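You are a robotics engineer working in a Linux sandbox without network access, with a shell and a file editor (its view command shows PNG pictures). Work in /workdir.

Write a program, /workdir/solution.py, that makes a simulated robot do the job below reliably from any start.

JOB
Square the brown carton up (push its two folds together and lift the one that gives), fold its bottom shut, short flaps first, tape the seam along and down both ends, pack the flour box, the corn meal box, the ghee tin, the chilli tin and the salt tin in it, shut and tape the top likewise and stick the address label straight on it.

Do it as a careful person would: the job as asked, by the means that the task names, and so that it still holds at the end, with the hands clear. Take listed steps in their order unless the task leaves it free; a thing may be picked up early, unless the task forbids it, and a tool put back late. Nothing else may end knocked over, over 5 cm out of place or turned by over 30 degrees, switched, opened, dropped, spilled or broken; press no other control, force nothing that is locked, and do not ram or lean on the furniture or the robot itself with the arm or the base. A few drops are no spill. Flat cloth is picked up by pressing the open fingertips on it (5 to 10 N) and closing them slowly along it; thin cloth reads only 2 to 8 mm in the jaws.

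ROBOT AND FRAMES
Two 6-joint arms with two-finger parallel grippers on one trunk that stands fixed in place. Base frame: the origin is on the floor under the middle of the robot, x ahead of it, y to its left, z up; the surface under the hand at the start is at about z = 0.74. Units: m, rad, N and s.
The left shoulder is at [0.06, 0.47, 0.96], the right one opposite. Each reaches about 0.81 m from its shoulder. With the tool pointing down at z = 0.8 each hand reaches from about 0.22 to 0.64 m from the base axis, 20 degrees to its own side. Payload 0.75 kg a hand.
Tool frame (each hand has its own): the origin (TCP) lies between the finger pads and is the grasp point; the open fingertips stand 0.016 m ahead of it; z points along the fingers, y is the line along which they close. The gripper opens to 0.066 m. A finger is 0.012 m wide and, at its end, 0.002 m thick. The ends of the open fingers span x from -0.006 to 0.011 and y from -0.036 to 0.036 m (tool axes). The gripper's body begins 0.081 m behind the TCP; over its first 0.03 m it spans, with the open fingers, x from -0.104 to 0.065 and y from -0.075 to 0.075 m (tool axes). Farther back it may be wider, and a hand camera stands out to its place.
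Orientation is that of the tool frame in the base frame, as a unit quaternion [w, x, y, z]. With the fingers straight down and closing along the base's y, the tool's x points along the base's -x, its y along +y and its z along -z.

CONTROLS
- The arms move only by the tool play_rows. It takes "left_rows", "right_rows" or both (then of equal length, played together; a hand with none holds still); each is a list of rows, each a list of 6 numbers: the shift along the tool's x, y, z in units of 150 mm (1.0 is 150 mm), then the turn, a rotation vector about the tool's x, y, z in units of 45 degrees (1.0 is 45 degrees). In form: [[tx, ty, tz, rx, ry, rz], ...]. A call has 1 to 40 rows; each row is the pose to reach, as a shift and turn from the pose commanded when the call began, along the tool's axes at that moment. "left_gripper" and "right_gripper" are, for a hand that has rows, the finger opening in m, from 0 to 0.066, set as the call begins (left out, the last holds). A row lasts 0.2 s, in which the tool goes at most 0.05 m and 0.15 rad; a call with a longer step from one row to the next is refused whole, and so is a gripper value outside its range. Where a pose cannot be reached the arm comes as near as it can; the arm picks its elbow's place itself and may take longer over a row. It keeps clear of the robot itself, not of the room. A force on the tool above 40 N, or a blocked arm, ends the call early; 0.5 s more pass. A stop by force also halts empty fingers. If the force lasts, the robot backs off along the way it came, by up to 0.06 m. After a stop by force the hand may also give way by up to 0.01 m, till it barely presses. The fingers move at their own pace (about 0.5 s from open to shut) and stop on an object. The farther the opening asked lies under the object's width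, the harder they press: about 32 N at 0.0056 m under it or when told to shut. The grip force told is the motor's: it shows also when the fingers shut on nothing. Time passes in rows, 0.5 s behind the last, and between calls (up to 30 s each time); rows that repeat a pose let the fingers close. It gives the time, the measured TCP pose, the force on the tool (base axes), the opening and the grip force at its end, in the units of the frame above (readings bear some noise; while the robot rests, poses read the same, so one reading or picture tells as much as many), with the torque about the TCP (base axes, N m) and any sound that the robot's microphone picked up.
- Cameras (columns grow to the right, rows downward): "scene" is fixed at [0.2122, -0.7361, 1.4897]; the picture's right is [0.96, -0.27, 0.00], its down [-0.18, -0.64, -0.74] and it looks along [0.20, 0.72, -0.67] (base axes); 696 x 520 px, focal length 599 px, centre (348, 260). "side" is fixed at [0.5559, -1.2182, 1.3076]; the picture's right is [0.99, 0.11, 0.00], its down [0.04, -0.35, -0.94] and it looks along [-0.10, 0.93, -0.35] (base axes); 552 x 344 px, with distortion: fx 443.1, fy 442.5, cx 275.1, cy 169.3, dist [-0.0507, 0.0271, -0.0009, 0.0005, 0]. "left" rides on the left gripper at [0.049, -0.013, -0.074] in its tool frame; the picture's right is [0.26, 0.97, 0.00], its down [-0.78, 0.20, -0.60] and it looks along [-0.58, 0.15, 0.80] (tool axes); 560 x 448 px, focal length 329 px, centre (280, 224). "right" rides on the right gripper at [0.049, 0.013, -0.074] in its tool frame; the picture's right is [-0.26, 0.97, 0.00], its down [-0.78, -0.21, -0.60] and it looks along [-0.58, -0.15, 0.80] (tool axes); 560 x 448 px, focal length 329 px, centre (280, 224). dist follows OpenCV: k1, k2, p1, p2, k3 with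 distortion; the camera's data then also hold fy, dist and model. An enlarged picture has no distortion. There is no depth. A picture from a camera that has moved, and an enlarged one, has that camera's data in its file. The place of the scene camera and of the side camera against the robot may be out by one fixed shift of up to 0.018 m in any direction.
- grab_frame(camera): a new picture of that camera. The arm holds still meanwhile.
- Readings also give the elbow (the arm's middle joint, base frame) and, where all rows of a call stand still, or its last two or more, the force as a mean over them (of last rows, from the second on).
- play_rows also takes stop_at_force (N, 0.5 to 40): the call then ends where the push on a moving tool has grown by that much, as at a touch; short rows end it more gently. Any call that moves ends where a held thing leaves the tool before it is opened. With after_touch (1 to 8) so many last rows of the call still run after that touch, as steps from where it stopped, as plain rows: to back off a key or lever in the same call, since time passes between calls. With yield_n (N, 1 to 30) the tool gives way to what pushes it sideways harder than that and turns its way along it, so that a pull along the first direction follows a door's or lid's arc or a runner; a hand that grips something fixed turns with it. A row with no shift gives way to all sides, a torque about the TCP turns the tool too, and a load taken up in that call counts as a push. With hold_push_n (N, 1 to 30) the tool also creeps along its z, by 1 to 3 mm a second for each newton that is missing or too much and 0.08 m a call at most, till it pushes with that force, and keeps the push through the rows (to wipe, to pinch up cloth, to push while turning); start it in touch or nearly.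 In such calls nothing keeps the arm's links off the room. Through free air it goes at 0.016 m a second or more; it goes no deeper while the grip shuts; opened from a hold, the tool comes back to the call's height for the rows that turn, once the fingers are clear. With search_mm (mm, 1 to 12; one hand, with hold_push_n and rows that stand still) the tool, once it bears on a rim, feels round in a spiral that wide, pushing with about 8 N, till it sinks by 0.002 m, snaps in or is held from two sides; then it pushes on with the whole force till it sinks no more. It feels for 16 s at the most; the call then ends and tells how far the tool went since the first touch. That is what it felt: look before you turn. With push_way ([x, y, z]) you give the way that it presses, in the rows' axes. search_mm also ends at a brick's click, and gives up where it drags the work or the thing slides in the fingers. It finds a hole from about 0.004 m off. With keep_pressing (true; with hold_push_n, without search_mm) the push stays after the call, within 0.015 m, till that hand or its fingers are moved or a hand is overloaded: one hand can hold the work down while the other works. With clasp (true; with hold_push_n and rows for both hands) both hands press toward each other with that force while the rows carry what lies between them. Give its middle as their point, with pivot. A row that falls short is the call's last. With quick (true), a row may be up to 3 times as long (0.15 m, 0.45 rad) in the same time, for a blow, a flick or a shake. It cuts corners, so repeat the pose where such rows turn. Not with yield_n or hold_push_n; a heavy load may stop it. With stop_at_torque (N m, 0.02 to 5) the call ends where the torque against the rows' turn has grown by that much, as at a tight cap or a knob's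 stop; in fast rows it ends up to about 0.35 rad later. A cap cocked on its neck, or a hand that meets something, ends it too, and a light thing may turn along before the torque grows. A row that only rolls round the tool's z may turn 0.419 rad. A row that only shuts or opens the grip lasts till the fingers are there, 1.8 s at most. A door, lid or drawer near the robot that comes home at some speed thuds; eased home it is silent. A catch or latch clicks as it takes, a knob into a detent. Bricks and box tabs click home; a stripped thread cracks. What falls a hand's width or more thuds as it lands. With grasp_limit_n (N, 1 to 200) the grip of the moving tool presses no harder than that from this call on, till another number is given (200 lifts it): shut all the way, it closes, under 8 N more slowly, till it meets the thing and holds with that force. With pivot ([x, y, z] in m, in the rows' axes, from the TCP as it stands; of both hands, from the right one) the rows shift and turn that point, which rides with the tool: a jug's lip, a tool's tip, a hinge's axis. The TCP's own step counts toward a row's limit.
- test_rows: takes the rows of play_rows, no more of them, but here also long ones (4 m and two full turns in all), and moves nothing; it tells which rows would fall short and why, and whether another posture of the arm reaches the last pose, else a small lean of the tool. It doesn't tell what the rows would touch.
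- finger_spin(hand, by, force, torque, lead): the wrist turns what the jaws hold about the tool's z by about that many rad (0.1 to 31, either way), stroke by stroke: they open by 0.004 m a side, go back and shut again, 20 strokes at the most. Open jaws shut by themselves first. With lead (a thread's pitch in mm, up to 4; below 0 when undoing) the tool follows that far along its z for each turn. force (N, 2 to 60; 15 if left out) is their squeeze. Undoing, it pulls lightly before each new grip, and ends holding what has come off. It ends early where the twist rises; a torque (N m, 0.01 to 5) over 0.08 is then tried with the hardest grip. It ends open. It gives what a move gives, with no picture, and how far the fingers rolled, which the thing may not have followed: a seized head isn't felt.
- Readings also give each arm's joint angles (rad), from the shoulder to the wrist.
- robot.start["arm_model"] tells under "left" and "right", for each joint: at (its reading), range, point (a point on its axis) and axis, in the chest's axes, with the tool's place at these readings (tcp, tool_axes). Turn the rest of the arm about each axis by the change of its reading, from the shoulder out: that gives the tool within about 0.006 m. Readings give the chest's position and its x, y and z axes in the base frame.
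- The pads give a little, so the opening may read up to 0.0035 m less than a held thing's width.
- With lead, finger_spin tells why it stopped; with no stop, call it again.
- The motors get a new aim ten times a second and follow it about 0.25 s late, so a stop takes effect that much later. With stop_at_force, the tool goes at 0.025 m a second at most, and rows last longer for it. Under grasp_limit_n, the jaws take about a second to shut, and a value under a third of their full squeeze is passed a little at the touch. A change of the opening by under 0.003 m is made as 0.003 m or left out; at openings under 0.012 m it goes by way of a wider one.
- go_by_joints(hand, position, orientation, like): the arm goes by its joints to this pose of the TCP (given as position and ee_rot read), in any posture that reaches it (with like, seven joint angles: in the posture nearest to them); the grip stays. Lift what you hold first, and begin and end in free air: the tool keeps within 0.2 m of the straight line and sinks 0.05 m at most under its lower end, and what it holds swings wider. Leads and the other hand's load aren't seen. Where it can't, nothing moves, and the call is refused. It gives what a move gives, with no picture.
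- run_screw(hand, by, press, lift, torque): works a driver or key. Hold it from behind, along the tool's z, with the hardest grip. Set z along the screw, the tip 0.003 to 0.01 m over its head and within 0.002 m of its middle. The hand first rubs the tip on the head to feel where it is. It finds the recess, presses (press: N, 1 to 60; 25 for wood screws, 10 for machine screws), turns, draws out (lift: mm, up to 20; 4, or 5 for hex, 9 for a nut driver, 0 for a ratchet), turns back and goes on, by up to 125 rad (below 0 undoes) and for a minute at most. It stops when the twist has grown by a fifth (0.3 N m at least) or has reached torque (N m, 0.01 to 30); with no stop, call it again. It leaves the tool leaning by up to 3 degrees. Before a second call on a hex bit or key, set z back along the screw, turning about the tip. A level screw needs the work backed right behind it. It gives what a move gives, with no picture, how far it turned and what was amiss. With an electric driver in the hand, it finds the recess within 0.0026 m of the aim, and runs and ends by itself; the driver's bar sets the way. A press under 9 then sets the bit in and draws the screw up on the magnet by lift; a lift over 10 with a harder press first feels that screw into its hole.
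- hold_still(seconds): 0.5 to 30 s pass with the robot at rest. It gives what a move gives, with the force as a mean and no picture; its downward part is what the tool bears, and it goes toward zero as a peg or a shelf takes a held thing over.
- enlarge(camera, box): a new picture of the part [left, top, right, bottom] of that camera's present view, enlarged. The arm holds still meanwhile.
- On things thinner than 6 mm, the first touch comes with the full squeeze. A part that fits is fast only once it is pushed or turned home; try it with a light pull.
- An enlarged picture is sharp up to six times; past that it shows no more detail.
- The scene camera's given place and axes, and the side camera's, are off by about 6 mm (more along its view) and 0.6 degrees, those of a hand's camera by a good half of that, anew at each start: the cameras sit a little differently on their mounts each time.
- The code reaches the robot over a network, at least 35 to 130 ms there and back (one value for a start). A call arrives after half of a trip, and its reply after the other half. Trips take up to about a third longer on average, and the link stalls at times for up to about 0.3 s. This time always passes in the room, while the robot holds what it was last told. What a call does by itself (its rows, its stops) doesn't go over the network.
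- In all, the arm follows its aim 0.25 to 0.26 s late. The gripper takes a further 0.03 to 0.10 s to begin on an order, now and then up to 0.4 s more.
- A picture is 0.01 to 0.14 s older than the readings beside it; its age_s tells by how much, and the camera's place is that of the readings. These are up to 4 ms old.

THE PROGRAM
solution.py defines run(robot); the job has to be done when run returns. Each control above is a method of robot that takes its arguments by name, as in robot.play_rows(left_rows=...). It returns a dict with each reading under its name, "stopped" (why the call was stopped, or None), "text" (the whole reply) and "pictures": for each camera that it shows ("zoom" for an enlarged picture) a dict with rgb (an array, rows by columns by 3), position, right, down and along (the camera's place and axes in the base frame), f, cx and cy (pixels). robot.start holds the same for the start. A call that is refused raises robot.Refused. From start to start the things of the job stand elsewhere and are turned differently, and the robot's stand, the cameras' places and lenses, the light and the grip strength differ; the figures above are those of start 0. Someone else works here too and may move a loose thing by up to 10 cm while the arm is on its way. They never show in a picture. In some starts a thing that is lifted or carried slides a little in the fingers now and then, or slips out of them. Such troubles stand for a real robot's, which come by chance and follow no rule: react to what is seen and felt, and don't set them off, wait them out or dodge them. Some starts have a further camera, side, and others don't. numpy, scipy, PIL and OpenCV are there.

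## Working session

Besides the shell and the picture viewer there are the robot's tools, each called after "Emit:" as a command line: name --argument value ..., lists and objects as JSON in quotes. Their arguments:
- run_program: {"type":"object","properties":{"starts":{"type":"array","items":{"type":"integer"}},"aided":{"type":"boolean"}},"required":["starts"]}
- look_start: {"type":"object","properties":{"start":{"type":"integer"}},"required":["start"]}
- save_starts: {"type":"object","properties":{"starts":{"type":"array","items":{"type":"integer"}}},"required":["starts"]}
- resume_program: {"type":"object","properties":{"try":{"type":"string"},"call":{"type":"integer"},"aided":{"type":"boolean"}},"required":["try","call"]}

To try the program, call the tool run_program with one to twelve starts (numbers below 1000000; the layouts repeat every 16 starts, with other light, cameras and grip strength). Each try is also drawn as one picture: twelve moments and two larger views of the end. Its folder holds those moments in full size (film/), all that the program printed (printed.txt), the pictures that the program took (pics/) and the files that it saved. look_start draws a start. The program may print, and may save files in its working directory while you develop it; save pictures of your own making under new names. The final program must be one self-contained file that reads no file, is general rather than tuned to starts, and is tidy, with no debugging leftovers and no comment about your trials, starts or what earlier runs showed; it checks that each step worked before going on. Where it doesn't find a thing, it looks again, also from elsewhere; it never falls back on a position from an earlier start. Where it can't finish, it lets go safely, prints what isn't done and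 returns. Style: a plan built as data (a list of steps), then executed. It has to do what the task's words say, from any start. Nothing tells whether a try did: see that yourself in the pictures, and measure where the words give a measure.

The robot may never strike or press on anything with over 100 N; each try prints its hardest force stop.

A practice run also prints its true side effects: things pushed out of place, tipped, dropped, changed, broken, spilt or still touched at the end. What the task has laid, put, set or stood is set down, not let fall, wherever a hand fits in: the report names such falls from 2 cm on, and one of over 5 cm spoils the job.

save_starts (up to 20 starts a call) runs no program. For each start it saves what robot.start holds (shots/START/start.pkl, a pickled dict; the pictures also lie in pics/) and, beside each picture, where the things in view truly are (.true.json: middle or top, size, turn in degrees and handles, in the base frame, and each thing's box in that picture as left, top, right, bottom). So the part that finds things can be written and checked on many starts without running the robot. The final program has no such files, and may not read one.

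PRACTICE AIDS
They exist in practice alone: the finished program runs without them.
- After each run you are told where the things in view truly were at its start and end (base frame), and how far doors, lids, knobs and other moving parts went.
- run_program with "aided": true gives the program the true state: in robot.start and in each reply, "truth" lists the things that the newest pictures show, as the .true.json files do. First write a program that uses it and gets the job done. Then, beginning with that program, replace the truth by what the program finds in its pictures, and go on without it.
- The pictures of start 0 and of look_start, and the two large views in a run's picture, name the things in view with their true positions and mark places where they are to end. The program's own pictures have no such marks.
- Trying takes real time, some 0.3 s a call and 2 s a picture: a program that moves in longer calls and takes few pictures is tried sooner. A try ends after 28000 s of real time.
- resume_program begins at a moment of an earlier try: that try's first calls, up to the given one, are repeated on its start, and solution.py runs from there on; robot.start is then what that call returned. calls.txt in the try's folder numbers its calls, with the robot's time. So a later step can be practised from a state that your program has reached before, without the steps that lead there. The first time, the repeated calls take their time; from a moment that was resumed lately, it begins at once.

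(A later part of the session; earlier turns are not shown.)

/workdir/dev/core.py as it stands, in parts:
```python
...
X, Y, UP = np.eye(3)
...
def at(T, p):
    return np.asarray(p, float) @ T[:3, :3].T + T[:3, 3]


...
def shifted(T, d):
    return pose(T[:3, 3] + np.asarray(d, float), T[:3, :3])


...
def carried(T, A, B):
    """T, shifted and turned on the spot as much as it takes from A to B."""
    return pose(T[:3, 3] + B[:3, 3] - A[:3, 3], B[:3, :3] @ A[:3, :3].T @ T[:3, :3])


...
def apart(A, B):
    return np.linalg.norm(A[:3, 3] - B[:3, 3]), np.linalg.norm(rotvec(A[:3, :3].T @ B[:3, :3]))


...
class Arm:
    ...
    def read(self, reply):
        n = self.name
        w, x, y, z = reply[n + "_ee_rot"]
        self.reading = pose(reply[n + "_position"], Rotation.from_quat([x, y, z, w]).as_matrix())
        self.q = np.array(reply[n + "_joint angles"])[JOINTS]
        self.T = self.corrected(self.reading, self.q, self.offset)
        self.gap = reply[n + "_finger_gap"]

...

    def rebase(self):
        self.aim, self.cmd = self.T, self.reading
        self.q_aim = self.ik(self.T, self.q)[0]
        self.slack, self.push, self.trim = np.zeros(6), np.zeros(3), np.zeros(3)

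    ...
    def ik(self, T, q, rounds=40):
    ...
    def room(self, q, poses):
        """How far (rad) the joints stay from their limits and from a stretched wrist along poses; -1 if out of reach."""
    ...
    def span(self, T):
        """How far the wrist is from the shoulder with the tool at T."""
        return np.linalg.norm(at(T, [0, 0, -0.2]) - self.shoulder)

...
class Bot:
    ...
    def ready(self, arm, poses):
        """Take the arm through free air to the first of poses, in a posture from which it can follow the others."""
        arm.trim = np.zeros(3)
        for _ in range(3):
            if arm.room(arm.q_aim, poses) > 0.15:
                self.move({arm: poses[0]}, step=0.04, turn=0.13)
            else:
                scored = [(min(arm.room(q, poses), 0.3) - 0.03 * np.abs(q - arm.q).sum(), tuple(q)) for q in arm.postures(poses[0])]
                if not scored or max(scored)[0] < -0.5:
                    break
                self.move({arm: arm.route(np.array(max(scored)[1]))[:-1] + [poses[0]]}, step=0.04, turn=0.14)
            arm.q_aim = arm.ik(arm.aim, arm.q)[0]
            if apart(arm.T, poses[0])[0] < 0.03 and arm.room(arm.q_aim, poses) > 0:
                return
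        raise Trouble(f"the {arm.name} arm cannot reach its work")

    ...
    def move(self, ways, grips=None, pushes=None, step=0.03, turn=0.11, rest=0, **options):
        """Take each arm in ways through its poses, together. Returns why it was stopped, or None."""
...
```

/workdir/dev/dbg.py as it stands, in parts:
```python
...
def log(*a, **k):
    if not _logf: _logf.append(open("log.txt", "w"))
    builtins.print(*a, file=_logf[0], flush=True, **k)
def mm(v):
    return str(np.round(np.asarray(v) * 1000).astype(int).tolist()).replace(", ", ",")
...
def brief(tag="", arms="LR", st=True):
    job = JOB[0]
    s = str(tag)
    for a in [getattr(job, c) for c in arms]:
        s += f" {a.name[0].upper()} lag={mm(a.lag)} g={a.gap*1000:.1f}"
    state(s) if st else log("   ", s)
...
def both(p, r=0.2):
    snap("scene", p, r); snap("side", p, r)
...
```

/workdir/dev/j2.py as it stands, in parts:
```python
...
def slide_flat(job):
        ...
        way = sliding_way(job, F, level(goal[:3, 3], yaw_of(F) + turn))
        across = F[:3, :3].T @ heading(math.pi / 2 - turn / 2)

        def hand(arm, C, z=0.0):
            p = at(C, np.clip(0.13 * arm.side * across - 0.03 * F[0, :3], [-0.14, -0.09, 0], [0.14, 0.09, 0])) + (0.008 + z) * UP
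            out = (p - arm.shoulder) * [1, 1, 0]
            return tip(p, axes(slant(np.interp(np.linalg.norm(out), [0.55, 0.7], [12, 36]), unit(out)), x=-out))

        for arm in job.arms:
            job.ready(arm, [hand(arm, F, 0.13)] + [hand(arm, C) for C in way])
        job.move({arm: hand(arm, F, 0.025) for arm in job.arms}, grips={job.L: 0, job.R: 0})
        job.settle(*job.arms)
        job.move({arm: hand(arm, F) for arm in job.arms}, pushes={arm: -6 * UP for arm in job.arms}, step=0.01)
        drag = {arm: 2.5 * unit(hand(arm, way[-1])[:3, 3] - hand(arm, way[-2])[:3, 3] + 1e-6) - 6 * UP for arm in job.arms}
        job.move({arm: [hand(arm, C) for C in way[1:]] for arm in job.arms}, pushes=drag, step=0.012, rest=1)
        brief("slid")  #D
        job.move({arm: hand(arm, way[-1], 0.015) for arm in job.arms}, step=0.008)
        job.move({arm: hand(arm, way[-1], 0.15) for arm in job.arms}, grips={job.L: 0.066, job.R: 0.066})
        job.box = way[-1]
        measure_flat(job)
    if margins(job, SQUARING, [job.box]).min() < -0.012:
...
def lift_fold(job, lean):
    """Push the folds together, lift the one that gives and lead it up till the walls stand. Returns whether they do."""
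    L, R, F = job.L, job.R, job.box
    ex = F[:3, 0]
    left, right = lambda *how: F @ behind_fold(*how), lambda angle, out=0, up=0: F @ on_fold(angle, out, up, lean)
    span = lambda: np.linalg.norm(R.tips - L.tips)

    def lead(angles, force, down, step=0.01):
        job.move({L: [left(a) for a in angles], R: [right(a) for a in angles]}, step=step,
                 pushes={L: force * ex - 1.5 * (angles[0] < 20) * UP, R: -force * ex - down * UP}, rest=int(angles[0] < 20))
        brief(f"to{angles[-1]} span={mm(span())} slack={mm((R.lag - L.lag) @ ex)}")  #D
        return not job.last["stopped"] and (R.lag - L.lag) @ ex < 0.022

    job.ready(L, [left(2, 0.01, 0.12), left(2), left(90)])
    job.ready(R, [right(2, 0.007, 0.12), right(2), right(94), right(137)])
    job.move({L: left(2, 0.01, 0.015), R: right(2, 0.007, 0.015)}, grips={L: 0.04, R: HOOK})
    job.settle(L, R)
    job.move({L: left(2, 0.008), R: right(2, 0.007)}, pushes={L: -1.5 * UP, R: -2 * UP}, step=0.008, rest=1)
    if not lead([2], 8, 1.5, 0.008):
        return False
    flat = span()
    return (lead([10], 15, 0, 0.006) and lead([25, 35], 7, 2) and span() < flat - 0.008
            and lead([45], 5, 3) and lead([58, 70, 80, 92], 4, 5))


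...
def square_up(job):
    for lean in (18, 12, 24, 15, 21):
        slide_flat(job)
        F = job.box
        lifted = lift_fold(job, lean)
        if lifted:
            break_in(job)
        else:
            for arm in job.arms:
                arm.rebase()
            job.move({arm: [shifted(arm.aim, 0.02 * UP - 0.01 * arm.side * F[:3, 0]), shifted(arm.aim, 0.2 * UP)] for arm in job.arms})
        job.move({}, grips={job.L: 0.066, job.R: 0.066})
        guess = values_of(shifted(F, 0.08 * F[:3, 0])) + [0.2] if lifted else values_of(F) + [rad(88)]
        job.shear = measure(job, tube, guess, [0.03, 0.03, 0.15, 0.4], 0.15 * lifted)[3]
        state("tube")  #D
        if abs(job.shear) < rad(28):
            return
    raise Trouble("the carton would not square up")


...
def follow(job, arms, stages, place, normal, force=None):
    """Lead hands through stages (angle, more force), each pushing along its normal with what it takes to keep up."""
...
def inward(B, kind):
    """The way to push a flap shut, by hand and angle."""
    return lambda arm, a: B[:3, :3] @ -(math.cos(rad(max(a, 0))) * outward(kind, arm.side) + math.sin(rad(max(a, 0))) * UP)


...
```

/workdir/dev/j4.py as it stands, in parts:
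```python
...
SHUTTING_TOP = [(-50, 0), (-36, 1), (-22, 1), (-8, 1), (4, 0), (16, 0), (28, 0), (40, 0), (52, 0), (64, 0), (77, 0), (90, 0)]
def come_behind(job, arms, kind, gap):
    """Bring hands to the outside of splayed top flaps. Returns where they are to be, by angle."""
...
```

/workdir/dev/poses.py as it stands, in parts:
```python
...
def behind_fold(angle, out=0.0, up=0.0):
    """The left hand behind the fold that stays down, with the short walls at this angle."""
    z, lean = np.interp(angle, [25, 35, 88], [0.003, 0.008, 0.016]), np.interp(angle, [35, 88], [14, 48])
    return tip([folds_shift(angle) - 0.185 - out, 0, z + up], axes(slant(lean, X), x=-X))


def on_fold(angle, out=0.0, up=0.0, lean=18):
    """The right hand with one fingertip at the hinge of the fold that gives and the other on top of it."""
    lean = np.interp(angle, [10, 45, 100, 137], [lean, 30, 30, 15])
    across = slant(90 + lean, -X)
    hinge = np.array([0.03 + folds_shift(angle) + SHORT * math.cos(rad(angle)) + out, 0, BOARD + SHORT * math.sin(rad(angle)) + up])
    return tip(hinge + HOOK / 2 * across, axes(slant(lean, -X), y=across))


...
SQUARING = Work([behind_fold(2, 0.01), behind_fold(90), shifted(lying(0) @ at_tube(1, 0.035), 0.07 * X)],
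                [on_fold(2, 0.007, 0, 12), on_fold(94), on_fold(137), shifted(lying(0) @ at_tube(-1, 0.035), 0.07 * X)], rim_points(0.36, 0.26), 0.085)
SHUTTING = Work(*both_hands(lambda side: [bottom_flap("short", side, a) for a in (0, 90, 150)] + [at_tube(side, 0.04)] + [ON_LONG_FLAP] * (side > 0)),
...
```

```bash
cd /workdir/dev && python3 - <<'EOF'
s=open('core.py').read()
s=s.replace('''            arm.q_aim = arm.ik(arm.aim, arm.q)[0]
            if apart(arm.T, poses[0])[0] < 0.03 and arm.room(arm.q_aim, poses) > 0:
                return
''','''            if apart(arm.T, arm.aim)[0] > 0.02:
                log("      ANCHOR", arm.name, mm(arm.lag))  #D
                arm.cmd, arm.aim = carried(arm.cmd, arm.aim, arm.T), arm.T
            arm.q_aim = arm.ik(arm.aim, arm.q)[0]
            if apart(arm.aim, poses[0])[0] < 0.001 and arm.room(arm.q_aim, poses) > 0:
                return
''')
s=s.replace('''    def rebase(self):
''','''    def rebase(self):
        """Begin anew from where the arm is, as the robot does after a stop."""
''')
open('core.py','w').write(s)
s=open('j2.py').read()
s=s.replace('''    if not lead([2], 8, 1.5, 0.008):
        return False
    flat = span()
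    return (lead([10], 15, 0, 0.006) and lead([25, 35], 7, 2) and span() < flat - 0.008
            and lead([45], 5, 3) and lead([58, 70, 80, 92], 4, 5))
''','''    held, flat = lead([2], 8, 1.5, 0.008), span()
    if held and lead([10], 17, 0, 0.006) and lead([25, 35], 7, 2):
        if span() > flat - 0.008:
            lead([2], 4, 0)
        elif lead([45], 5, 3) and lead([58, 70, 80, 92], 4, 5):
            return True
    job.move({arm: shifted(arm.aim, -0.025 * arm.side * ex) for arm in job.arms}, step=0.008)
    job.move({arm: shifted(arm.aim, 0.18 * UP) for arm in job.arms})
    return False
''')
s=s.replace('''        else:
            for arm in job.arms:
                arm.rebase()
            job.move({arm: [shifted(arm.aim, 0.02 * UP - 0.01 * arm.side * F[:3, 0]), shifted(arm.aim, 0.2 * UP)] for arm in job.arms})
''','')
s=s.replace("(18, 12, 24, 15, 21)","(13, 18, 10, 22, 15)")
open('j2.py','w').write(s)
EOF
sed -i 's/def on_fold(angle, out=0.0, up=0.0, lean=18)/def on_fold(angle, out=0.0, up=0.0, lean=13)/; s/on_fold(2, 0.007, 0, 12)/on_fold(2, 0.007)/' poses.py; ./b 'RESUME="090_start8"' 'STOP=6'
```

```text
(no output)
```

Emit:
resume_program --try "090_start8" --call 54 --aided true

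```text
start 8: the program ran to its end; ended at 377 s after 107 calls; force stops 0; side effects: none; picture: runs/095_start8/film.png
truly, at the start (base frame, m): brown carton middle [0.438, 0.176, 0.742], turned -90.0 degrees; flour box middle [0.456, 0.448, 0.761], turned -35.0 degrees; brown carton inside top [0.394, 0.176, 0.818], turned -90.0 degrees; corn meal box middle [0.575, 0.519, 0.761], turned 24.0 degrees; ghee tin middle [0.298, 0.356, 0.761], turned -72.0 degrees; chilli tin middle [0.446, 0.635, 0.758], turned -171.0 degrees; salt tin middle [0.28, 0.47, 0.758], turned 159.0 degrees; address label middle [0.438, -0.37, 0.815], turned -64.0 degrees; brown carton back bottom flap middle [0.35, 0.026, 0.751], turned to 0.0 degrees (shut 90.0, open 0.0); brown carton right bottom flap middle [0.354, -0.004, 0.744], turned to -0.0 degrees (shut 90.0, open 0.0); brown carton front bottom flap middle [0.349, 0.176, 0.742], turned to 0.0 degrees (shut 90.0, open 0.0); brown carton back wall middle [0.439, 0.026, 0.751], turned to 178.0 degrees (shut 90.0, open 0.0); brown carton left bottom flap middle [0.353, 0.206, 0.748], turned to 0.0 degrees (shut 90.0, open 0.0); brown carton right wall middle [0.439, -0.004, 0.744], turned to 2.0 degrees (shut 90.0, open 0.0); brown carton left wall middle [0.438, 0.206, 0.748], turned to 2.0 degrees (shut 90.0, open 0.0); brown carton back top flap middle [0.527, 0.026, 0.751], turned to 0.0 degrees (shut 90.0, open 0.0)
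truly, at the end (base frame, m): brown carton middle [0.321, -0.076, 0.866], turned -26.0 degrees; flour box middle [0.456, 0.448, 0.761], turned -35.0 degrees; corn meal box middle [0.575, 0.519, 0.761], turned 24.0 degrees; ghee tin middle [0.298, 0.356, 0.761], turned -72.0 degrees; chilli tin middle [0.446, 0.635, 0.758], turned -171.0 degrees; salt tin middle [0.28, 0.47, 0.758], turned 159.0 degrees; address label middle [0.438, -0.37, 0.815], turned -64.0 degrees; brown carton front bottom flap middle [0.334, -0.048, 0.94], turned to 52.6 degrees (shut 90.0, open 0.0); brown carton back bottom flap middle [0.377, 0.034, 0.94], turned to 52.6 degrees (shut 90.0, open 0.0); brown carton left bottom flap middle [0.293, 0.022, 0.913], turned to 89.6 degrees (shut 90.0, open 0.0); brown carton left wall middle [0.259, 0.039, 0.866], turned to 88.7 degrees (shut 90.0, open 0.0); brown carton back wall middle [0.39, 0.062, 0.866], turned to 91.3 degrees (shut 90.0, open 0.0); brown carton right bottom flap middle [0.418, -0.036, 0.914], turned to 88.1 degrees (shut 90.0, open 0.0); brown carton right wall middle [0.452, -0.053, 0.866], turned to 88.7 degrees (shut 90.0, open 0.0); brown carton front top flap middle [0.321, -0.075, 0.778], turned to 0.4 degrees (shut 90.0, open 0.0); brown carton left top flap middle [0.259, 0.039, 0.782], turned to 0.0 degrees (shut 90.0, open 0.0)
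truly, parts that move: brown carton back bottom flap turns from 90 (shut) to 0 (open) degrees: 0 at the start, -1.9 to 90.4 on the way, 52.6 at the end; brown carton right bottom flap turns from 90 (shut) to 0 (open) degrees: -0 at the start, -0 to 144.3 on the way, 88.1 at the end; brown carton front bottom flap turns from 90 (shut) to 0 (open) degrees: 0 at the start, 0 to 90.4 on the way, 52.6 at the end; brown carton back wall turns from 90 (shut) to 0 (open) degrees: 178 at the start, 45 to 178 on the way, 91.3 at the end; brown carton left bottom flap turns from 90 (shut) to 0 (open) degrees: 0 at the start, 0 to 148.4 on the way, 89.6 at the end; brown carton right wall turns from 90 (shut) to 0 (open) degrees: 2 at the start, 2 to 135 on the way, 88.7 at the end; brown carton left wall turns from 90 (shut) to 0 (open) degrees: 2 at the start, 2 to 98.1 on the way, 88.7 at the end; brown carton back top flap turns from 90 (shut) to 0 (open) degrees: 0 at the start, 0 to 1.8 on the way, 1.4 at the end
```

```bash
cd /workdir/dev && ./lg | sed -E 's/ g=[0-9.]+//g' | tail -n +9
```

```text
   site [373,0] 150 [13,100,87,38,50]
== 3 square the carton up (call 54, 113 s, view 0)
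    slid L[-5,-3,-3] R[-8,0,-7] C[414,171,742] y-94 t0 L=2
   measure [403,101] [-94.6] 0.93 392 views 0
   flat off by [-1,4] 0.4
    to2 span=354 slack=3 L[1,1,0] R[4,-3,2] C[412,173,744] y-95 t1 L=2
    to10 span=352 slack=4 L[0,3,-1] R[4,-1,4] C[413,172,744] y-95 t1 L=9
    to35 span=341 slack=0 L[0,-1,2] R[3,-1,1] C[411,167,743] y-95 t1 L=35
    to45 span=331 slack=-1 L[2,0,-1] R[2,2,2] C[410,149,746] y-94 t2 L=46
    to92 span=247 slack=0 L[-1,-2,-2] R[4,-2,-1] C[400,34,750] y-95 t5 L=96
    press L[-1,-1,-2] R[4,-2,-1] C[400,34,750] y-95 t5 L=98
    over L[2,-4,0] R[0,3,-6] C[404,30,742] y-95 t0
    back L[1,-4,-3] R[2,3,-1] C[400,16,742] y-94 t0
    free L[1,-4,-3] R[1,7,4] C[400,16,742] y-94 t0 L=90
   measure [400,21] [-94.2   0.1] 0.92 274 views 2
    tube C[400,16,742] y-94 t0 L=90
== 4 stand it bottom up (call 86, 197 s, view 4)
    clasp L[0,-2,1] R[-1,1,-1] C[408,19,742] y-94 t0 L=89
    over L[-1,-1,2] R[0,1,0] C[278,-6,877] y-90 t90 L=91
    down L[-4,-1,-5] R[-4,2,-5] C[281,-6,866] y-90 t90 L=91
   measure [357,0] [90.7  0.6 -0.7  0.9 -1.2] 0.93 310 views 4
   box off by [1,5] 0.7
     C[280,-5,866] y-90 t90 L=90
== 5 fold the bottom's short flaps (call 101, 248 s, view 6)
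    150 4.4 [-2,-1,0] 4.4 [-3,1,0] C[280,-6,866] y-90 t90 L=90 Lb=147 Rb=144
    off C[280,-6,866] y-90 t90 L=90 Lb=90 Rb=87
   measure [357,-2] [90.   1.2 -1.3 88.  -0.4] 0.97 385 views 6
   box off by [1,4] -0.0
     C[280,-6,866] y-90 t90 L=90 Lb=90 Rb=87
== 6 fold the bottom's long flaps (call 127, 305 s, view 8)
    pinch L[-1,2,-2] C[281,-6,867] y-90 t90 L=90 Lb=90 Rb=87
    over L[0,0,1] Bb=-2 C[322,-71,867] y-25 t87 L=89 Lb=90 Rb=87
    down L[-1,2,-3] C[321,-74,868] y-25 t90 L=89 Lb=90 Rb=87
   measure [355,-2] [154.7   0.9   0.2  87.9   1. ] 0.92 308 views 8
   box off by [1,4] -0.3
     C[321,-75,866] y-25 t90 L=89 Lb=90 Rb=87
    90 6.4 [0,2,-6] 10.1 [-4,-2,-5] Bb=90 C[321,-75,866] y-26 t90 Fb=90 L=89 Lb=90 Rb=90
    90 9.0 [-1,2,-6] 12.7 [-4,-3,-5] Bb=90 C[321,-75,866] y-26 t90 Fb=90 L=89 Lb=90 Rb=90
    off Bb=53 C[321,-76,866] y-26 t90 Fb=53 L=89 Lb=90 Rb=88
   measure [356,-3] [154.7  52.9  51.8  87.9   1.5] 0.92 267 views 10
   box off by [1,5] 0.7
     Bb=53 C[321,-76,866] y-26 t90 Fb=53 L=89 Lb=90 Rb=88
== 7 tape the bottom (call 161, 376 s, view 12)
```

```bash
cd /workdir/dev && sed -i 's/\[0.003, 0.008, 0.016\]/[0.003, 0.005, 0.011]/' poses.py && tail -2 ../runs/095_start8/calls.txt && ./b 'RESUME="095_start8"' 'STOP=9'
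```

```text
160 376.4 s play_rows
161 376.5 s grab_frame
```

Emit:
resume_program --try "095_start8" --call 161 --aided true

```text
start 8: the program ran to its end; ended at 666 s after 121 calls; force stops 0; side effects: none; picture: runs/096_start8/film.png
truly, at the start (base frame, m): brown carton middle [0.438, 0.176, 0.742], turned -90.0 degrees; flour box middle [0.456, 0.448, 0.761], turned -35.0 degrees; brown carton inside top [0.394, 0.176, 0.818], turned -90.0 degrees; corn meal box middle [0.575, 0.519, 0.761], turned 24.0 degrees; ghee tin middle [0.298, 0.356, 0.761], turned -72.0 degrees; chilli tin middle [0.446, 0.635, 0.758], turned -171.0 degrees; salt tin middle [0.28, 0.47, 0.758], turned 159.0 degrees; address label middle [0.438, -0.37, 0.815], turned -64.0 degrees; brown carton back bottom flap middle [0.35, 0.026, 0.751], turned to 0.0 degrees (shut 90.0, open 0.0); brown carton right bottom flap middle [0.354, -0.004, 0.744], turned to -0.0 degrees (shut 90.0, open 0.0); brown carton front bottom flap middle [0.349, 0.176, 0.742], turned to 0.0 degrees (shut 90.0, open 0.0); brown carton back wall middle [0.439, 0.026, 0.751], turned to 178.0 degrees (shut 90.0, open 0.0); brown carton left bottom flap middle [0.353, 0.206, 0.748], turned to 0.0 degrees (shut 90.0, open 0.0); brown carton right wall middle [0.439, -0.004, 0.744], turned to 2.0 degrees (shut 90.0, open 0.0); brown carton left wall middle [0.438, 0.206, 0.748], turned to 2.0 degrees (shut 90.0, open 0.0); brown carton back top flap middle [0.527, 0.026, 0.751], turned to 0.0 degrees (shut 90.0, open 0.0)
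truly, at the end (base frame, m): brown carton middle [0.339, -0.02, 0.792], turned 137.0 degrees; flour box middle [0.456, 0.448, 0.761], turned -35.0 degrees; brown carton inside top [0.391, 0.035, 0.748], turned 137.0 degrees; corn meal box middle [0.575, 0.519, 0.761], turned 24.0 degrees; ghee tin middle [0.298, 0.356, 0.761], turned -72.0 degrees; chilli tin middle [0.446, 0.635, 0.758], turned -171.0 degrees; salt tin middle [0.28, 0.47, 0.758], turned 159.0 degrees; address label middle [0.438, -0.37, 0.815], turned -64.0 degrees; brown carton right top flap middle [0.29, 0.13, 0.863], turned to -51.3 degrees (shut 90.0, open 0.0); brown carton back top flap middle [0.462, 0.116, 0.866], turned to -52.9 degrees (shut 90.0, open 0.0); label feeder middle [0.461, -0.359, 0.777], turned -64.0 degrees; brown carton right wall middle [0.312, 0.11, 0.792], turned to 88.5 degrees (shut 90.0, open 0.0); brown carton front top flap middle [0.318, -0.042, 0.867], turned to -51.9 degrees (shut 90.0, open 0.0); brown carton back wall middle [0.442, 0.094, 0.792], turned to 91.5 degrees (shut 90.0, open 0.0); brown carton left top flap middle [0.49, -0.057, 0.862], turned to -52.5 degrees (shut 90.0, open 0.0); brown carton right bottom flap middle [0.341, 0.085, 0.746], turned to 89.9 degrees (shut 90.0, open 0.0)
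truly, parts that move: brown carton back bottom flap turns from 90 (shut) to 0 (open) degrees: 0 at the start, -1.9 to 90.4 on the way, 90.2 at the end; brown carton right bottom flap turns from 90 (shut) to 0 (open) degrees: -0 at the start, -0 to 144.3 on the way, 89.9 at the end; brown carton front bottom flap turns from 90 (shut) to 0 (open) degrees: 0 at the start, 0 to 90.4 on the way, 90.2 at the end; brown carton back wall turns from 90 (shut) to 0 (open) degrees: 178 at the start, 45 to 178 on the way, 91.5 at the end; brown carton left bottom flap turns from 90 (shut) to 0 (open) degrees: 0 at the start, 0 to 148.4 on the way, 89.9 at the end; brown carton right wall turns from 90 (shut) to 0 (open) degrees: 2 at the start, 2 to 135 on the way, 88.5 at the end; brown carton left wall turns from 90 (shut) to 0 (open) degrees: 2 at the start, 2 to 98.1 on the way, 88.5 at the end; brown carton back top flap turns from 90 (shut) to 0 (open) degrees: 0 at the start, -104 to 1.8 on the way, -52.9 at the end
```

```bash
cd /workdir/dev && ./lg
```

```text
/workdir/runs/096_start8
resumed at step 7 376.4 376.5
== 7 tape the bottom (call 161, 376 s, view 0)
   spot tape gun [510,-179] off [4,4] 0.8
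      track tape gun [0,-1] -0.2 0.87 139 view 1
    shut R[-2,-3,-3] g=22.0
   gun in hand: handle off [-2,-4,-3] roller off [-2,-3,-6] turn [-0.7  1.2  0.2] gap 22
   gun in hand: handle off [0,-4,-2] roller off [0,-4,0] turn [ 0.1 -0.7  0. ] gap 22
    pressed L[-3,-1,-1] g=35.7 Bb=90 C[321,-76,866] y-25 t90 Fb=90 L=88 Lb=90 Rb=90
   box off by [0,5] -0.3
     Bb=90 C[321,-76,866] y-25 t90 Fb=90 L=88 Lb=90 Rb=90
   gun in hand: handle off [1,4,1] roller off [1,4,-4] turn [1.5 1.3 0. ] gap 22
      (-0.1216, -0.055, -4) [-118,-4,-53] 22 true [-123,-13,-54] axis [ 0.03  1.   -0.05] phi -4 box [-2,5] 0.3
      (-0.1216, -0.055, -4) [-94,-10,-50] 24 true [-123,-11,-57] axis [-0.    1.   -0.02] phi 1 box [-2,5] 0.3
      heard rip 421.0
      (-0.1216, -0.04, -4) [-92,-10,-34] 24 true [-123,0,-41] axis [-0.13  0.99  0.02] phi 1 box [-2,5] 0.3
      heard rip 422.4
      (-0.1216, -0.01, -4) [-91,-10,0] 24 true [-124,1,-7] axis [-0.15  0.99  0.02] phi 2 box [-1,5] 0.3
      heard rip 423.8
      (-0.122, -0.002, 2) [-88,-15,11] 23 true [-115,-3,6] axis [-0.09  1.    0.02] phi 5 box [-2,5] 0.3
      (-0.118, 0.022, 15) [-110,-7,27] 22 true [-117,-6,24] axis [ 0.03  1.   -0.02] phi 15 box [-2,5] 0.3
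      (-0.095, 0.016, 16) [-86,-1,15] 22 true [-92,0,12] axis [ 0.02  1.   -0.  ] phi 15 box [-2,5] 0.3
      heard rip 429.2
      (-0.045, 0.016, 12) [-49,3,15] 22 true [-55,5,13] axis [0.   1.   0.02] phi 13 box [-2,5] 0.3
    beside L[-3,-2,-4] g=50.2 Bb=90 C[320,-77,866] y-25 t90 Fb=90 L=88 Lb=90 Rb=90
   box off by [1,6] -0.3
     Bb=90 C[320,-77,866] y-25 t90 Fb=90 L=88 Lb=90 Rb=90
      heard rip, rip, rip, rip, rip 445.0
      (0.1, 0.016, 32) [101,3,13] 22 true [95,-1,12] axis [0.02 1.   0.  ] phi 32 box [-1,5] 0.3
      (0.128, 0.01, 52) [135,-5,0] 22 true [128,-6,0] axis [-0.09  1.    0.  ] phi 50 box [-1,5] 0.3
      (0.128, -0.004, 58) [124,-12,-4] 22 true [121,-13,-9] axis [-0.17  0.99 -0.02] phi 56 box [-1,5] 0.3
      heard rip 450.9
      (0.122, 0, 58) [107,-14,5] 24 true [119,-5,-17] axis [ 0.02  0.99 -0.12] phi 50 box [-1,5] 0.3
      heard rip 452.9
      (0.122, -0.045, 58) [105,-16,-38] 24 true [120,-5,-61] axis [ 0.03  0.99 -0.12] phi 50 box [-1,5] 0.3
      (0.14, -0.04, 58) [140,-4,-36] 23 true [148,8,-53] axis [-0.01  0.99 -0.1 ] phi 52 box [-1,5] 0.3
      heard snap 458.4
    away R[0,3,-1] g=22.9 Bb=90 C[320,-77,866] y-25 t90 Fb=90 L=88 Lb=90 Rb=90
   gun in hand: handle off [3,-1,1] roller off [-2,-21,16] turn [10.9 -7.5 -5.9] gap 23
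   spot tape gun [509,-180] off [-7,8] 4.6
   measure [354,-2] [155.5  85.7  85.4  89.8   1.5] 0.88 283 views 2
   box off by [0,5] 0.5
     Bb=90 C[321,-75,866] y-25 t90 Fb=90 L=88 Lb=90 Rb=90
== 8 turn the box over (call 210, 485 s, view 4)
    clasp L[-1,-3,2] g=41.8 R[1,0,-2] g=41.5 Bb=90 C[322,-75,866] y-26 t90 Fb=90 L=88 Lb=90 Rb=90
    over L[2,-2,-1] g=42.2 R[-3,3,2] g=42.2 Bb=90 C[349,-89,862] y-117 t91 Fb=90 L=88 Lb=90 Rb=90
    down L[-2,-2,-5] g=41.5 R[-3,2,-2] g=41.8 Bb=90 C[350,-87,850] y66 t89 Fb=90 L=88 Lb=90 Rb=90
      NOTE right hand out of reach, approached as far as the arm can row 13 (row 13: the arm can't take that pose from this posture; short by 0.006 m and 0.14 rad)
      ANCHOR right [-21,-33,42]
   measure [380,-16] [154.4] 0.67 235 views 4
   on end off by [2,-1,0] -1.0
     Bb=90 C[346,-88,848] y65 t89 Fb=90 L=88 Lb=90
    pinch R[-1,-2,-1] g=2.5 Bb=90 C[346,-88,848] y64 t89 Fb=90 L=88 Lb=90
    over R[-1,3,-2] g=2.5 Bb=90 C[334,-31,802] y138 t89 Fb=90 L=88 Lb=90 Lt=-4
    down R[-3,1,-4] g=2.5 Bb=90 C[332,-25,794] y138 t88 Fb=90 L=88 Lb=90
   measure [384,37] [138.3   1.7  -0.5  -0.4   0.9] 0.93 350 views 6
   box off by [1,3] 0.3
     C[333,-25,792] y138 t90 L=88 Rb=90
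== 9 open its top wide (call 241, 577 s, view 8)
    -102 7.6 [-4,-2,-1] 12.0 [-7,1,-1] Bb=90 Bt=-104 C[337,-18,792] y138 t90 Fb=90 Ft=-103 L=88
    off Bb=90 Bt=-53 C[337,-19,792] y138 t90 Ft=-52 L=88
   measure [387,43] [138.7 -53.3 -51.5  -0.3   0.6] 0.89 344 views 8
   box off by [0,3] 0.7
     Bt=-53 C[337,-19,792] y138 t90 Ft=-52 L=88 Rb=90
    -102 5.8 [-1,-2,1] 10.8 [-5,3,0] C[340,-22,792] y137 t90 L=88 Lb=90 Lt=-104 Rb=90 Rt=-102
    off Bt=-53 C[339,-20,792] y137 t90 Ft=-52 L=88 Lt=-52 Rb=90 Rt=-51
   measure [390,41] [137.5 -52.9 -50.6 -52.  -51.9] 0.93 325 views 10
   box off by [0,4] 0.5
     Bt=-53 C[339,-20,792] y137 t90 Ft=-52 L=88 Lt=-52 Rb=90 Rt=-51
== 10 pack the goods (call 282, 666 s, view 12)
```

```bash
cd /workdir/dev && ./b 'RESUME="096_start8"' 'def after(job): both(job.box[:3,3]+0.08*UP, 0.2)'
```

```text
(no output)
```

Emit:
resume_program --try "096_start8" --call 282 --aided true

```text
start 8: the program ran to its end; ended at 1117 s after 209 calls; force stops 1, the hardest at 40 N; side effects: kit carton back top is still touched; kit gun is still touched; picture: runs/097_start8/film.png
truly, at the start (base frame, m): brown carton middle [0.438, 0.176, 0.742], turned -90.0 degrees; flour box middle [0.456, 0.448, 0.761], turned -35.0 degrees; brown carton inside top [0.394, 0.176, 0.818], turned -90.0 degrees; corn meal box middle [0.575, 0.519, 0.761], turned 24.0 degrees; ghee tin middle [0.298, 0.356, 0.761], turned -72.0 degrees; chilli tin middle [0.446, 0.635, 0.758], turned -171.0 degrees; salt tin middle [0.28, 0.47, 0.758], turned 159.0 degrees; address label middle [0.438, -0.37, 0.815], turned -64.0 degrees; brown carton back bottom flap middle [0.35, 0.026, 0.751], turned to 0.0 degrees (shut 90.0, open 0.0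); brown carton right bottom flap middle [0.354, -0.004, 0.744], turned to -0.0 degrees (shut 90.0, open 0.0); brown carton front bottom flap middle [0.349, 0.176, 0.742], turned to 0.0 degrees (shut 90.0, open 0.0); brown carton back wall middle [0.439, 0.026, 0.751], turned to 178.0 degrees (shut 90.0, open 0.0); brown carton left bottom flap middle [0.353, 0.206, 0.748], turned to 0.0 degrees (shut 90.0, open 0.0); brown carton right wall middle [0.439, -0.004, 0.744], turned to 2.0 degrees (shut 90.0, open 0.0); brown carton left wall middle [0.438, 0.206, 0.748], turned to 2.0 degrees (shut 90.0, open 0.0); brown carton back top flap middle [0.527, 0.026, 0.751], turned to 0.0 degrees (shut 90.0, open 0.0)
truly, at the end (base frame, m): brown carton middle [0.334, -0.038, 0.792], turned 145.0 degrees; ghee tin middle [0.406, -0.038, 0.768], turned -126.0 degrees; salt tin middle [0.389, 0.01, 0.764], turned 126.0 degrees; address label middle [0.438, -0.37, 0.815], turned -64.0 degrees; brown carton back top flap middle [0.398, 0.058, 0.843], turned to 90.3 degrees (shut 90.0, open 0.0); brown carton back wall middle [0.42, 0.089, 0.792], turned to 91.5 degrees (shut 90.0, open 0.0); red tape gun middle [0.198, 0.147, 0.916], turned -35.0 degrees; brown carton right top flap middle [0.322, 0.066, 0.839], turned to 90.0 degrees (shut 90.0, open 0.0); brown carton front top flap middle [0.357, -0.007, 0.843], turned to 90.3 degrees (shut 90.0, open 0.0); brown carton back bottom flap middle [0.398, 0.058, 0.742], turned to 90.0 degrees (shut 90.0, open 0.0); brown carton left wall middle [0.465, -0.036, 0.792], turned to 88.5 degrees (shut 90.0, open 0.0); brown carton right wall middle [0.29, 0.088, 0.792], turned to 88.5 degrees (shut 90.0, open 0.0); brown carton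 left bottom flap middle [0.433, -0.015, 0.745], turned to 89.7 degrees (shut 90.0, open 0.0); brown carton right bottom flap middle [0.322, 0.066, 0.745], turned to 89.7 degrees (shut 90.0, open 0.0); brown carton left top flap middle [0.496, -0.057, 0.833], turned to -99.9 degrees (shut 90.0, open 0.0); brown carton front bottom flap middle [0.357, -0.007, 0.742], turned to 90.0 degrees (shut 90.0, open 0.0)
truly, parts that move: brown carton back bottom flap turns from 90 (shut) to 0 (open) degrees: 0 at the start, 0 to 90.3 on the way, 90 at the end; brown carton right bottom flap turns from 90 (shut) to 0 (open) degrees: -0 at the start, -0 to 90.1 on the way, 89.7 at the end; brown carton front bottom flap turns from 90 (shut) to 0 (open) degrees: 0 at the start, 0 to 90.3 on the way, 90 at the end; brown carton back wall turns from 90 (shut) to 0 (open) degrees: 178 at the start, 91.3 to 178 on the way, 91.5 at the end; brown carton left bottom flap turns from 90 (shut) to 0 (open) degrees: 0 at the start, 0 to 90.3 on the way, 89.7 at the end; brown carton right wall turns from 90 (shut) to 0 (open) degrees: 2 at the start, 2 to 88.7 on the way, 88.5 at the end; brown carton left wall turns from 90 (shut) to 0 (open) degrees: 2 at the start, 2 to 88.7 on the way, 88.5 at the end; brown carton back top flap turns from 90 (shut) to 0 (open) degrees: 0 at the start, -104 to 90.3 on the way, 90.3 at the end
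EXC ['tape_top', 'tape', 'roll_on'] the tape gun was stopped on its way
```

```bash
cd /workdir/dev && ./lg
```

```text
/workdir/runs/097_start8
resumed at step 10 665.5 665.5
== 10 pack the goods (call 282, 666 s, view 0)
   spot ghee tin [294,360] off [-4,4] 
      track ghee tin [0,1] -0.0 0.65 57 view 1
    at ghee tin L[-1,-2,1] g=66.0
    shut L[-1,-2,2] g=53.0
    down ghee tin L[-2,0,1] g=53.0
   spot ghee tin [412,-21] off [1,6] 
   spot chilli tin [439,640] off [-7,5] 
      track chilli tin [-1,1] 0.0 1.0 69 view 3
    at chilli tin L[0,-1,3] g=66.0
    shut L[1,-1,4] g=45.0
    down chilli tin L[-5,1,-7] g=44.6
   spot chilli tin [456,28] off [-6,5] 
   spot salt tin [274,472] off [-6,2] 
      track salt tin [-1,1] 0.0 0.79 56 view 5
    at salt tin L[-2,0,1] g=65.7
    shut L[-2,0,2] g=45.0
    down salt tin L[-4,1,-4] g=45.0
   spot salt tin [396,36] off [-2,5] 
   spot flour box [452,452] off [-4,4] 0.3
      track flour box [-2,0] -0.1 1.0 124 view 8
    at flour box L[0,-1,1] g=66.0
    shut L[0,-1,2] g=53.0
    down flour box L[-4,2,-2] g=53.0
   spot flour box [351,77] off [-3,3] 0.5
   spot corn meal box [568,525] off [-7,6] -1.9
      track corn meal box [1,3] 1.8 0.77 91 view 16
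    at corn meal box L[1,1,0] g=66.0
    shut L[1,0,1] g=53.0
    down corn meal box L[-4,-2,0] g=53.0
   spot corn meal box [351,77] off [-5,1] 0.5
   measure [392,50] [137.1 -52.4 -49.1 -51.7 -51.2] 0.87 315 views 17
   box off by [0,4] 1.1
     Bt=-53 C[340,-11,792] y136 t90 Ft=-52 L=88 Lt=-52 Rb=90 Rt=-51
== 11 fold the top's short flaps (call 372, 866 s, view 19)
    97 10.0 [2,-2,-1] 6.0 [-11,6,0] Bt=-53 C[343,-15,792] y136 t90 L=88 Lb=90 Lt=-51 Rb=90 Rt=95
    125 2.4 [-22,12,-6] Bt=-53 C[343,-15,792] y136 t90 L=88 Lb=90 Lt=-51 Rb=90 Rt=95
    off Bt=-53 C[343,-15,792] y136 t90 Ft=-52 L=88 Lt=-51 Rb=90 Rt=54
   measure [395,46] [137.2 -52.6 -50.7  59.2  60. ] 0.76 293 views 19
   box off by [0,4] 1.2
     Bt=-53 C[343,-15,792] y136 t90 Ft=-52 L=88 Lt=-51 Rb=90 Rt=54
== 12 fold the top's long flaps (call 399, 928 s, view 21)
    presser L[-2,-1,-2] g=0.0 Bb=90 Bt=-53 C[343,-15,792] y136 t90 Fb=90 L=88 Lb=90 Lt=-51 Rt=95
    42 7.3 [-8,-6,-16] Bb=90 Bt=-53 C[344,-15,792] y136 t90 Ft=38 L=88 Lb=90 Lt=-51 Rt=96
    90 14.0 [-7,3,-2] Bt=-53 C[344,-15,792] y136 t90 Fb=90 Ft=90 L=88 Lb=90 Lt=-51 Rt=90
    90 9.4 [2,4,-3] Bt=90 C[344,-15,792] y136 t90 Ft=89 L=88 Lb=90 Lt=-51 Rt=90
    90 10.9 [2,4,-2] Bb=90 Bt=90 C[344,-15,792] y136 t90 Ft=89 L=88 Lt=-51 Rt=90
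    off Bb=90 Bt=46 C[344,-15,792] y136 t90 Ft=48 L=88 Lt=-51 Rt=88
   measure [396,45] [136.3  45.7  48.7  90.   90. ] 0.8 283 views 21
   box off by [0,3] 0.3
     Bt=46 C[344,-15,792] y136 t90 Ft=48 L=88 Lt=-51 Rb=90 Rt=88
== 13 tape the top (call 445, 1010 s, view 23)
    clasp L[1,3,-1] g=66.0 R[2,2,2] g=66.0 Bb=90 Bt=46 C[342,-17,792] y136 t90 Fb=90 Ft=48 Lb=90 Rb=90 Rt=88
    over L[-2,-1,-1] g=66.0 R[0,-2,0] g=66.0 Bb=90 Bt=46 C[338,-30,792] y143 t90 Fb=90 Ft=48 Lb=90 Rb=90 Rt=88
    down L[-2,-1,0] g=66.0 R[-1,-1,2] g=66.0 Bb=90 Bt=46 C[336,-36,792] y145 t90 Fb=90 Ft=48 L=88 Lb=90 Rb=90 Rt=88
   measure [377,29] [144.7  45.7  51.2  90.   90. ] 0.78 274 views 23
   box off by [0,3] -0.3
     Bt=46 C[334,-38,792] y145 t90 Ft=48 L=88 Lt=-51 Rb=90 Rt=88
   spot tape gun [519,-183] off [3,5] 0.1
      track tape gun [0,-1] 0.1 0.91 157 view 26
    shut R[-5,-3,-2] g=22.0
   gun in hand: handle off [0,-4,-2] roller off [0,-5,-6] turn [-0.8  1.5 -0.2] gap 22
   gun in hand: handle off [2,-4,-2] roller off [2,-3,-6] turn [-0.7  1.2  0.5] gap 22
    pressed L[-1,-5,0] g=34.4 Bb=90 Bt=90 C[334,-38,792] y145 t90 Fb=90 Ft=90 Rb=90 Rt=90
   box off by [0,2] -0.3
     Bb=90 Bt=90 C[334,-38,792] y145 t90 Fb=90 Ft=90 Rb=90 Rt=90
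   gun in hand: handle off [2,5,2] roller off [3,7,-2] turn [1.1 0.9 0.7] gap 22
      (-0.1216, -0.055, -4) [-124,-4,-63] 22 true [-132,-10,-65] axis [ 0.06  1.   -0.03] phi -1 box [-1,2] 0.3
      heard rip 1087.6
      (-0.1216, -0.055, -4) [-101,-7,-60] 24 true [-134,-2,-67] axis [-0.05  1.    0.  ] phi 4 box [-1,2] 0.3
      heard rip 1088.8
      (-0.1216, -0.04, -4) [-96,-8,-45] 24 true [-133,5,-53] axis [-0.11  0.99  0.03] phi 4 box [-1,2] 0.3
      heard snap, rip 1090.3
      (-0.1216, -0.01, -4) [-90,-8,-16] 24 true [-128,6,-24] axis [-0.15  0.99  0.03] phi 4 box [-1,2] 0.3
      heard rip 1091.5
      (-0.122, -0.002, 2) [-91,-13,0] 24 true [-128,2,-4] axis [-0.14  0.99  0.03] phi 10 box [-1,2] 0.3
      (-0.118, 0.022, 15) [-100,-9,17] 22 true [-107,-6,14] axis [ 0.01  1.   -0.02] phi 16 box [-1,2] 0.3
      heard rip 1095.3
      (-0.095, 0.016, 16) [-90,-10,14] 22 true [-100,-3,12] axis [-0.01  1.    0.  ] phi 20 box [-1,2] 0.3
      heard rip 1097.1
      (-0.045, 0.016, 12) [-49,-6,14] 22 true [-66,-2,12] axis [ 0.  1. -0.] phi 18 box [-1,2] 0.3
    beside L[-3,-2,-3] g=49.6 Bb=90 Bt=90 C[334,-38,792] y145 t90 Ft=90 L=88 Lb=90 Rt=90
   box off by [0,3] -0.3
     Bb=90 Bt=90 C[334,-38,792] y145 t90 Ft=90 L=88 Lb=90 Rt=90
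      heard rip, rip, rip, rip 1113.0
      (0.1, 0.016, 32) [104,-4,5] 22 true [82,9,14] axis [0.02 1.   0.09] phi 40 box [-2,3] 0.3
      heard rip 1116.2
      (0.128, 0.01, 52) [146,-10,-12] 22 true [146,-1,-19] axis [-0.04  1.    0.  ] phi 48 box [-2,3] 0.3
      STOPPED stopped in row 3 (right hand): the force on the tool passed its limit at 40 N (the readings are from after the 1117.2
Traceback (most recent call last):
  File "solution.py", line 1881, in run
    action(job, *args)
    ~~~~~~^^^^^^^^^^^^
  File "solution.py", line 1574, in tape_top
    tape(job, LOW)
    ~~~~^^^^^^^^^^
  File "solution.py", line 1559, in tape
    roll_on(job, top, DOWN_THE_NEAR_END)
    ~~~~~~~^^^^^^^^^^^^^^^^^^^^^^^^^^^^^
  File "solution.py", line 1532, in roll_on
    raise Trouble("the tape gun was stopped on its way")
<run_path>.Trouble: the tape gun was stopped on its way
```

```bash
cd /workdir/dev && cat > /tmp/x1.py <<'EOF'
def after(job):
    push = inward(job.box, "short")
    p = at(job.box, [-0.13, 0, 0.14])
    place = come_behind(job, job.arms, "short", 0)
    brief("behind"); both(p, 0.12)
    force = follow(job, job.arms, SHUTTING_TOP[:2], place, push); both(p, 0.12)
    force = follow(job, job.arms, SHUTTING_TOP[2:4], place, push, force); both(p, 0.12)
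    force = follow(job, job.arms, SHUTTING_TOP[4:], place, push, force)
EOF
./b 'RESUME="097_start8"' 'STOP=10' 'VERBOSE=True' "$(cat /tmp/x1.py)"
```

```text
(no output)
```

Emit:
resume_program --try "097_start8" --call 372 --aided true

```text
start 8: the program ran to its end; ended at 896 s after 24 calls; force stops 0; side effects: kit carton left top is still touched; kit carton right top is still touched; picture: runs/098_start8/film.png
truly, at the start (base frame, m): brown carton middle [0.438, 0.176, 0.742], turned -90.0 degrees; flour box middle [0.456, 0.448, 0.761], turned -35.0 degrees; brown carton inside top [0.394, 0.176, 0.818], turned -90.0 degrees; corn meal box middle [0.575, 0.519, 0.761], turned 24.0 degrees; ghee tin middle [0.298, 0.356, 0.761], turned -72.0 degrees; chilli tin middle [0.446, 0.635, 0.758], turned -171.0 degrees; salt tin middle [0.28, 0.47, 0.758], turned 159.0 degrees; address label middle [0.438, -0.37, 0.815], turned -64.0 degrees; brown carton back bottom flap middle [0.35, 0.026, 0.751], turned to 0.0 degrees (shut 90.0, open 0.0); brown carton right bottom flap middle [0.354, -0.004, 0.744], turned to -0.0 degrees (shut 90.0, open 0.0); brown carton front bottom flap middle [0.349, 0.176, 0.742], turned to 0.0 degrees (shut 90.0, open 0.0); brown carton back wall middle [0.439, 0.026, 0.751], turned to 178.0 degrees (shut 90.0, open 0.0); brown carton left bottom flap middle [0.353, 0.206, 0.748], turned to 0.0 degrees (shut 90.0, open 0.0); brown carton right wall middle [0.439, -0.004, 0.744], turned to 2.0 degrees (shut 90.0, open 0.0); brown carton left wall middle [0.438, 0.206, 0.748], turned to 2.0 degrees (shut 90.0, open 0.0); brown carton back top flap middle [0.527, 0.026, 0.751], turned to 0.0 degrees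 (shut 90.0, open 0.0)
truly, at the end (base frame, m): brown carton middle [0.341, -0.012, 0.792], turned 136.0 degrees; flour box middle [0.355, 0.072, 0.768], turned -43.0 degrees; brown carton inside top [0.394, 0.043, 0.748], turned 136.0 degrees; corn meal box middle [0.358, 0.074, 0.81], turned 137.0 degrees; ghee tin middle [0.411, -0.023, 0.768], turned -134.0 degrees; salt tin middle [0.402, 0.027, 0.764], turned 117.0 degrees; address label middle [0.438, -0.37, 0.815], turned -64.0 degrees; brown carton right top flap middle [0.344, 0.093, 0.84], turned to 88.5 degrees (shut 90.0, open 0.0); brown carton left top flap middle [0.442, -0.004, 0.84], turned to 88.0 degrees (shut 90.0, open 0.0); brown carton right wall middle [0.316, 0.118, 0.792], turned to 88.5 degrees (shut 90.0, open 0.0); brown carton left wall middle [0.47, -0.03, 0.792], turned to 88.5 degrees (shut 90.0, open 0.0); brown carton back wall middle [0.445, 0.101, 0.792], turned to 91.5 degrees (shut 90.0, open 0.0); brown carton right bottom flap middle [0.344, 0.093, 0.746], turned to 89.8 degrees (shut 90.0, open 0.0); brown carton back top flap middle [0.466, 0.123, 0.866], turned to -52.6 degrees (shut 90.0, open 0.0); brown carton left bottom flap middle [0.442, -0.004, 0.746], turned to 89.8 degrees (shut 90.0, open 0.0); brown carton front top flap middle [0.321, -0.034, 0.867], turned to -51.5 degrees (shut 90.0, open 0.0)
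truly, parts that move: brown carton back bottom flap turns from 90 (shut) to 0 (open) degrees: 0 at the start, 0 to 90.2 on the way, 90.2 at the end; brown carton right bottom flap turns from 90 (shut) to 0 (open) degrees: -0 at the start, -0 to 89.9 on the way, 89.8 at the end; brown carton front bottom flap turns from 90 (shut) to 0 (open) degrees: 0 at the start, 0 to 90.2 on the way, 90.2 at the end; brown carton back wall turns from 90 (shut) to 0 (open) degrees: 178 at the start, 91.5 to 178 on the way, 91.5 at the end; brown carton left bottom flap turns from 90 (shut) to 0 (open) degrees: 0 at the start, 0 to 89.9 on the way, 89.8 at the end; brown carton right wall turns from 90 (shut) to 0 (open) degrees: 2 at the start, 2 to 88.5 on the way, 88.5 at the end; brown carton left wall turns from 90 (shut) to 0 (open) degrees: 2 at the start, 2 to 88.5 on the way, 88.5 at the end; brown carton back top flap turns from 90 (shut) to 0 (open) degrees: 0 at the start, -52.9 to 0 on the way, -52.6 at the end
```

```bash
cd /workdir/dev && ./lg; python3 mont.py l -c 2 -s 0.9 'pics/*_zoom.png'
```

```text
/workdir/runs/098_start8
resumed at step 11 865.7 865.8
== 11 fold the top's short flaps (call 372, 866 s, view 0)
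    behind L[0,-1,-2] g=15.8 R[-6,-4,-11] g=0.0 Bt=-53 C[340,-11,792] y136 t90 L=88 Lb=90 Lt=-52 Rb=90 Rt=-51
    -50 0.0 [-1,0,-5] 0.3 [-7,-4,-12] Bt=-53 C[340,-11,792] y136 t90 L=88 Lb=90 Lt=-52 Rb=90 Rt=-51
    -36 0.2 [-2,0,-5] 1.3 [-5,-5,-12] Bt=-53 C[341,-12,792] y136 t90 L=88 Lb=90 Lt=-41 Rb=90 Rt=-37
    -22 0.0 [-3,1,-6] 1.9 [-3,-8,-16] Bt=-53 C[341,-12,792] y136 t90 Ft=-52 L=88 Lb=90 Lt=-22 Rb=90 Rt=-21
    -8 0.0 [-3,0,-6] 1.9 [2,-12,-17] Bt=-53 C[341,-12,792] y136 t90 Ft=-52 L=88 Lt=-3 Rb=90 Rt=-8
    4 0.0 [-1,0,-3] 1.7 [-3,-7,-14] Bt=-53 C[341,-12,792] y136 t90 Ft=-52 L=88 Lt=6 Rb=90 Rt=4
    16 1.3 [0,0,-5] 2.1 [-5,-4,-14] Bt=-53 C[341,-12,792] y136 t90 Ft=-52 L=88 Lt=13 Rb=90 Rt=15
    28 2.9 [-1,1,-4] 2.9 [-3,-5,-13] Bt=-53 C[341,-12,792] y136 t90 Ft=-52 L=88 Lt=25 Rb=90 Rt=27
    40 6.3 [-2,2,-5] 3.2 [0,-7,-8] Bt=-53 C[341,-12,792] y136 t90 Ft=-52 L=88 Lt=40 Rb=90 Rt=38
    52 9.1 [-2,1,-4] 4.7 [-3,-5,-10] Bt=-53 C[341,-12,792] y136 t90 Ft=-52 L=88 Lt=47 Rb=90 Rt=50
    64 9.4 [-3,1,-2] 6.4 [-1,-7,-8] Bt=-53 C[341,-12,792] y136 t90 Ft=-52 L=88 Lt=60 Rb=90 Rt=62
    77 9.5 [-1,-1,0] 8.3 [1,-7,-6] Bt=-53 C[341,-12,792] y136 t90 Ft=-52 L=88 Lt=74 Rb=90 Rt=75
    90 9.4 [0,-2,0] 9.5 [1,-6,-3] Bt=-53 C[341,-12,792] y136 t90 L=88 Lb=90 Lt=88 Rb=90 Rt=88
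/workdir/runs/098_start8 6 (1404, 1252, 3)
```

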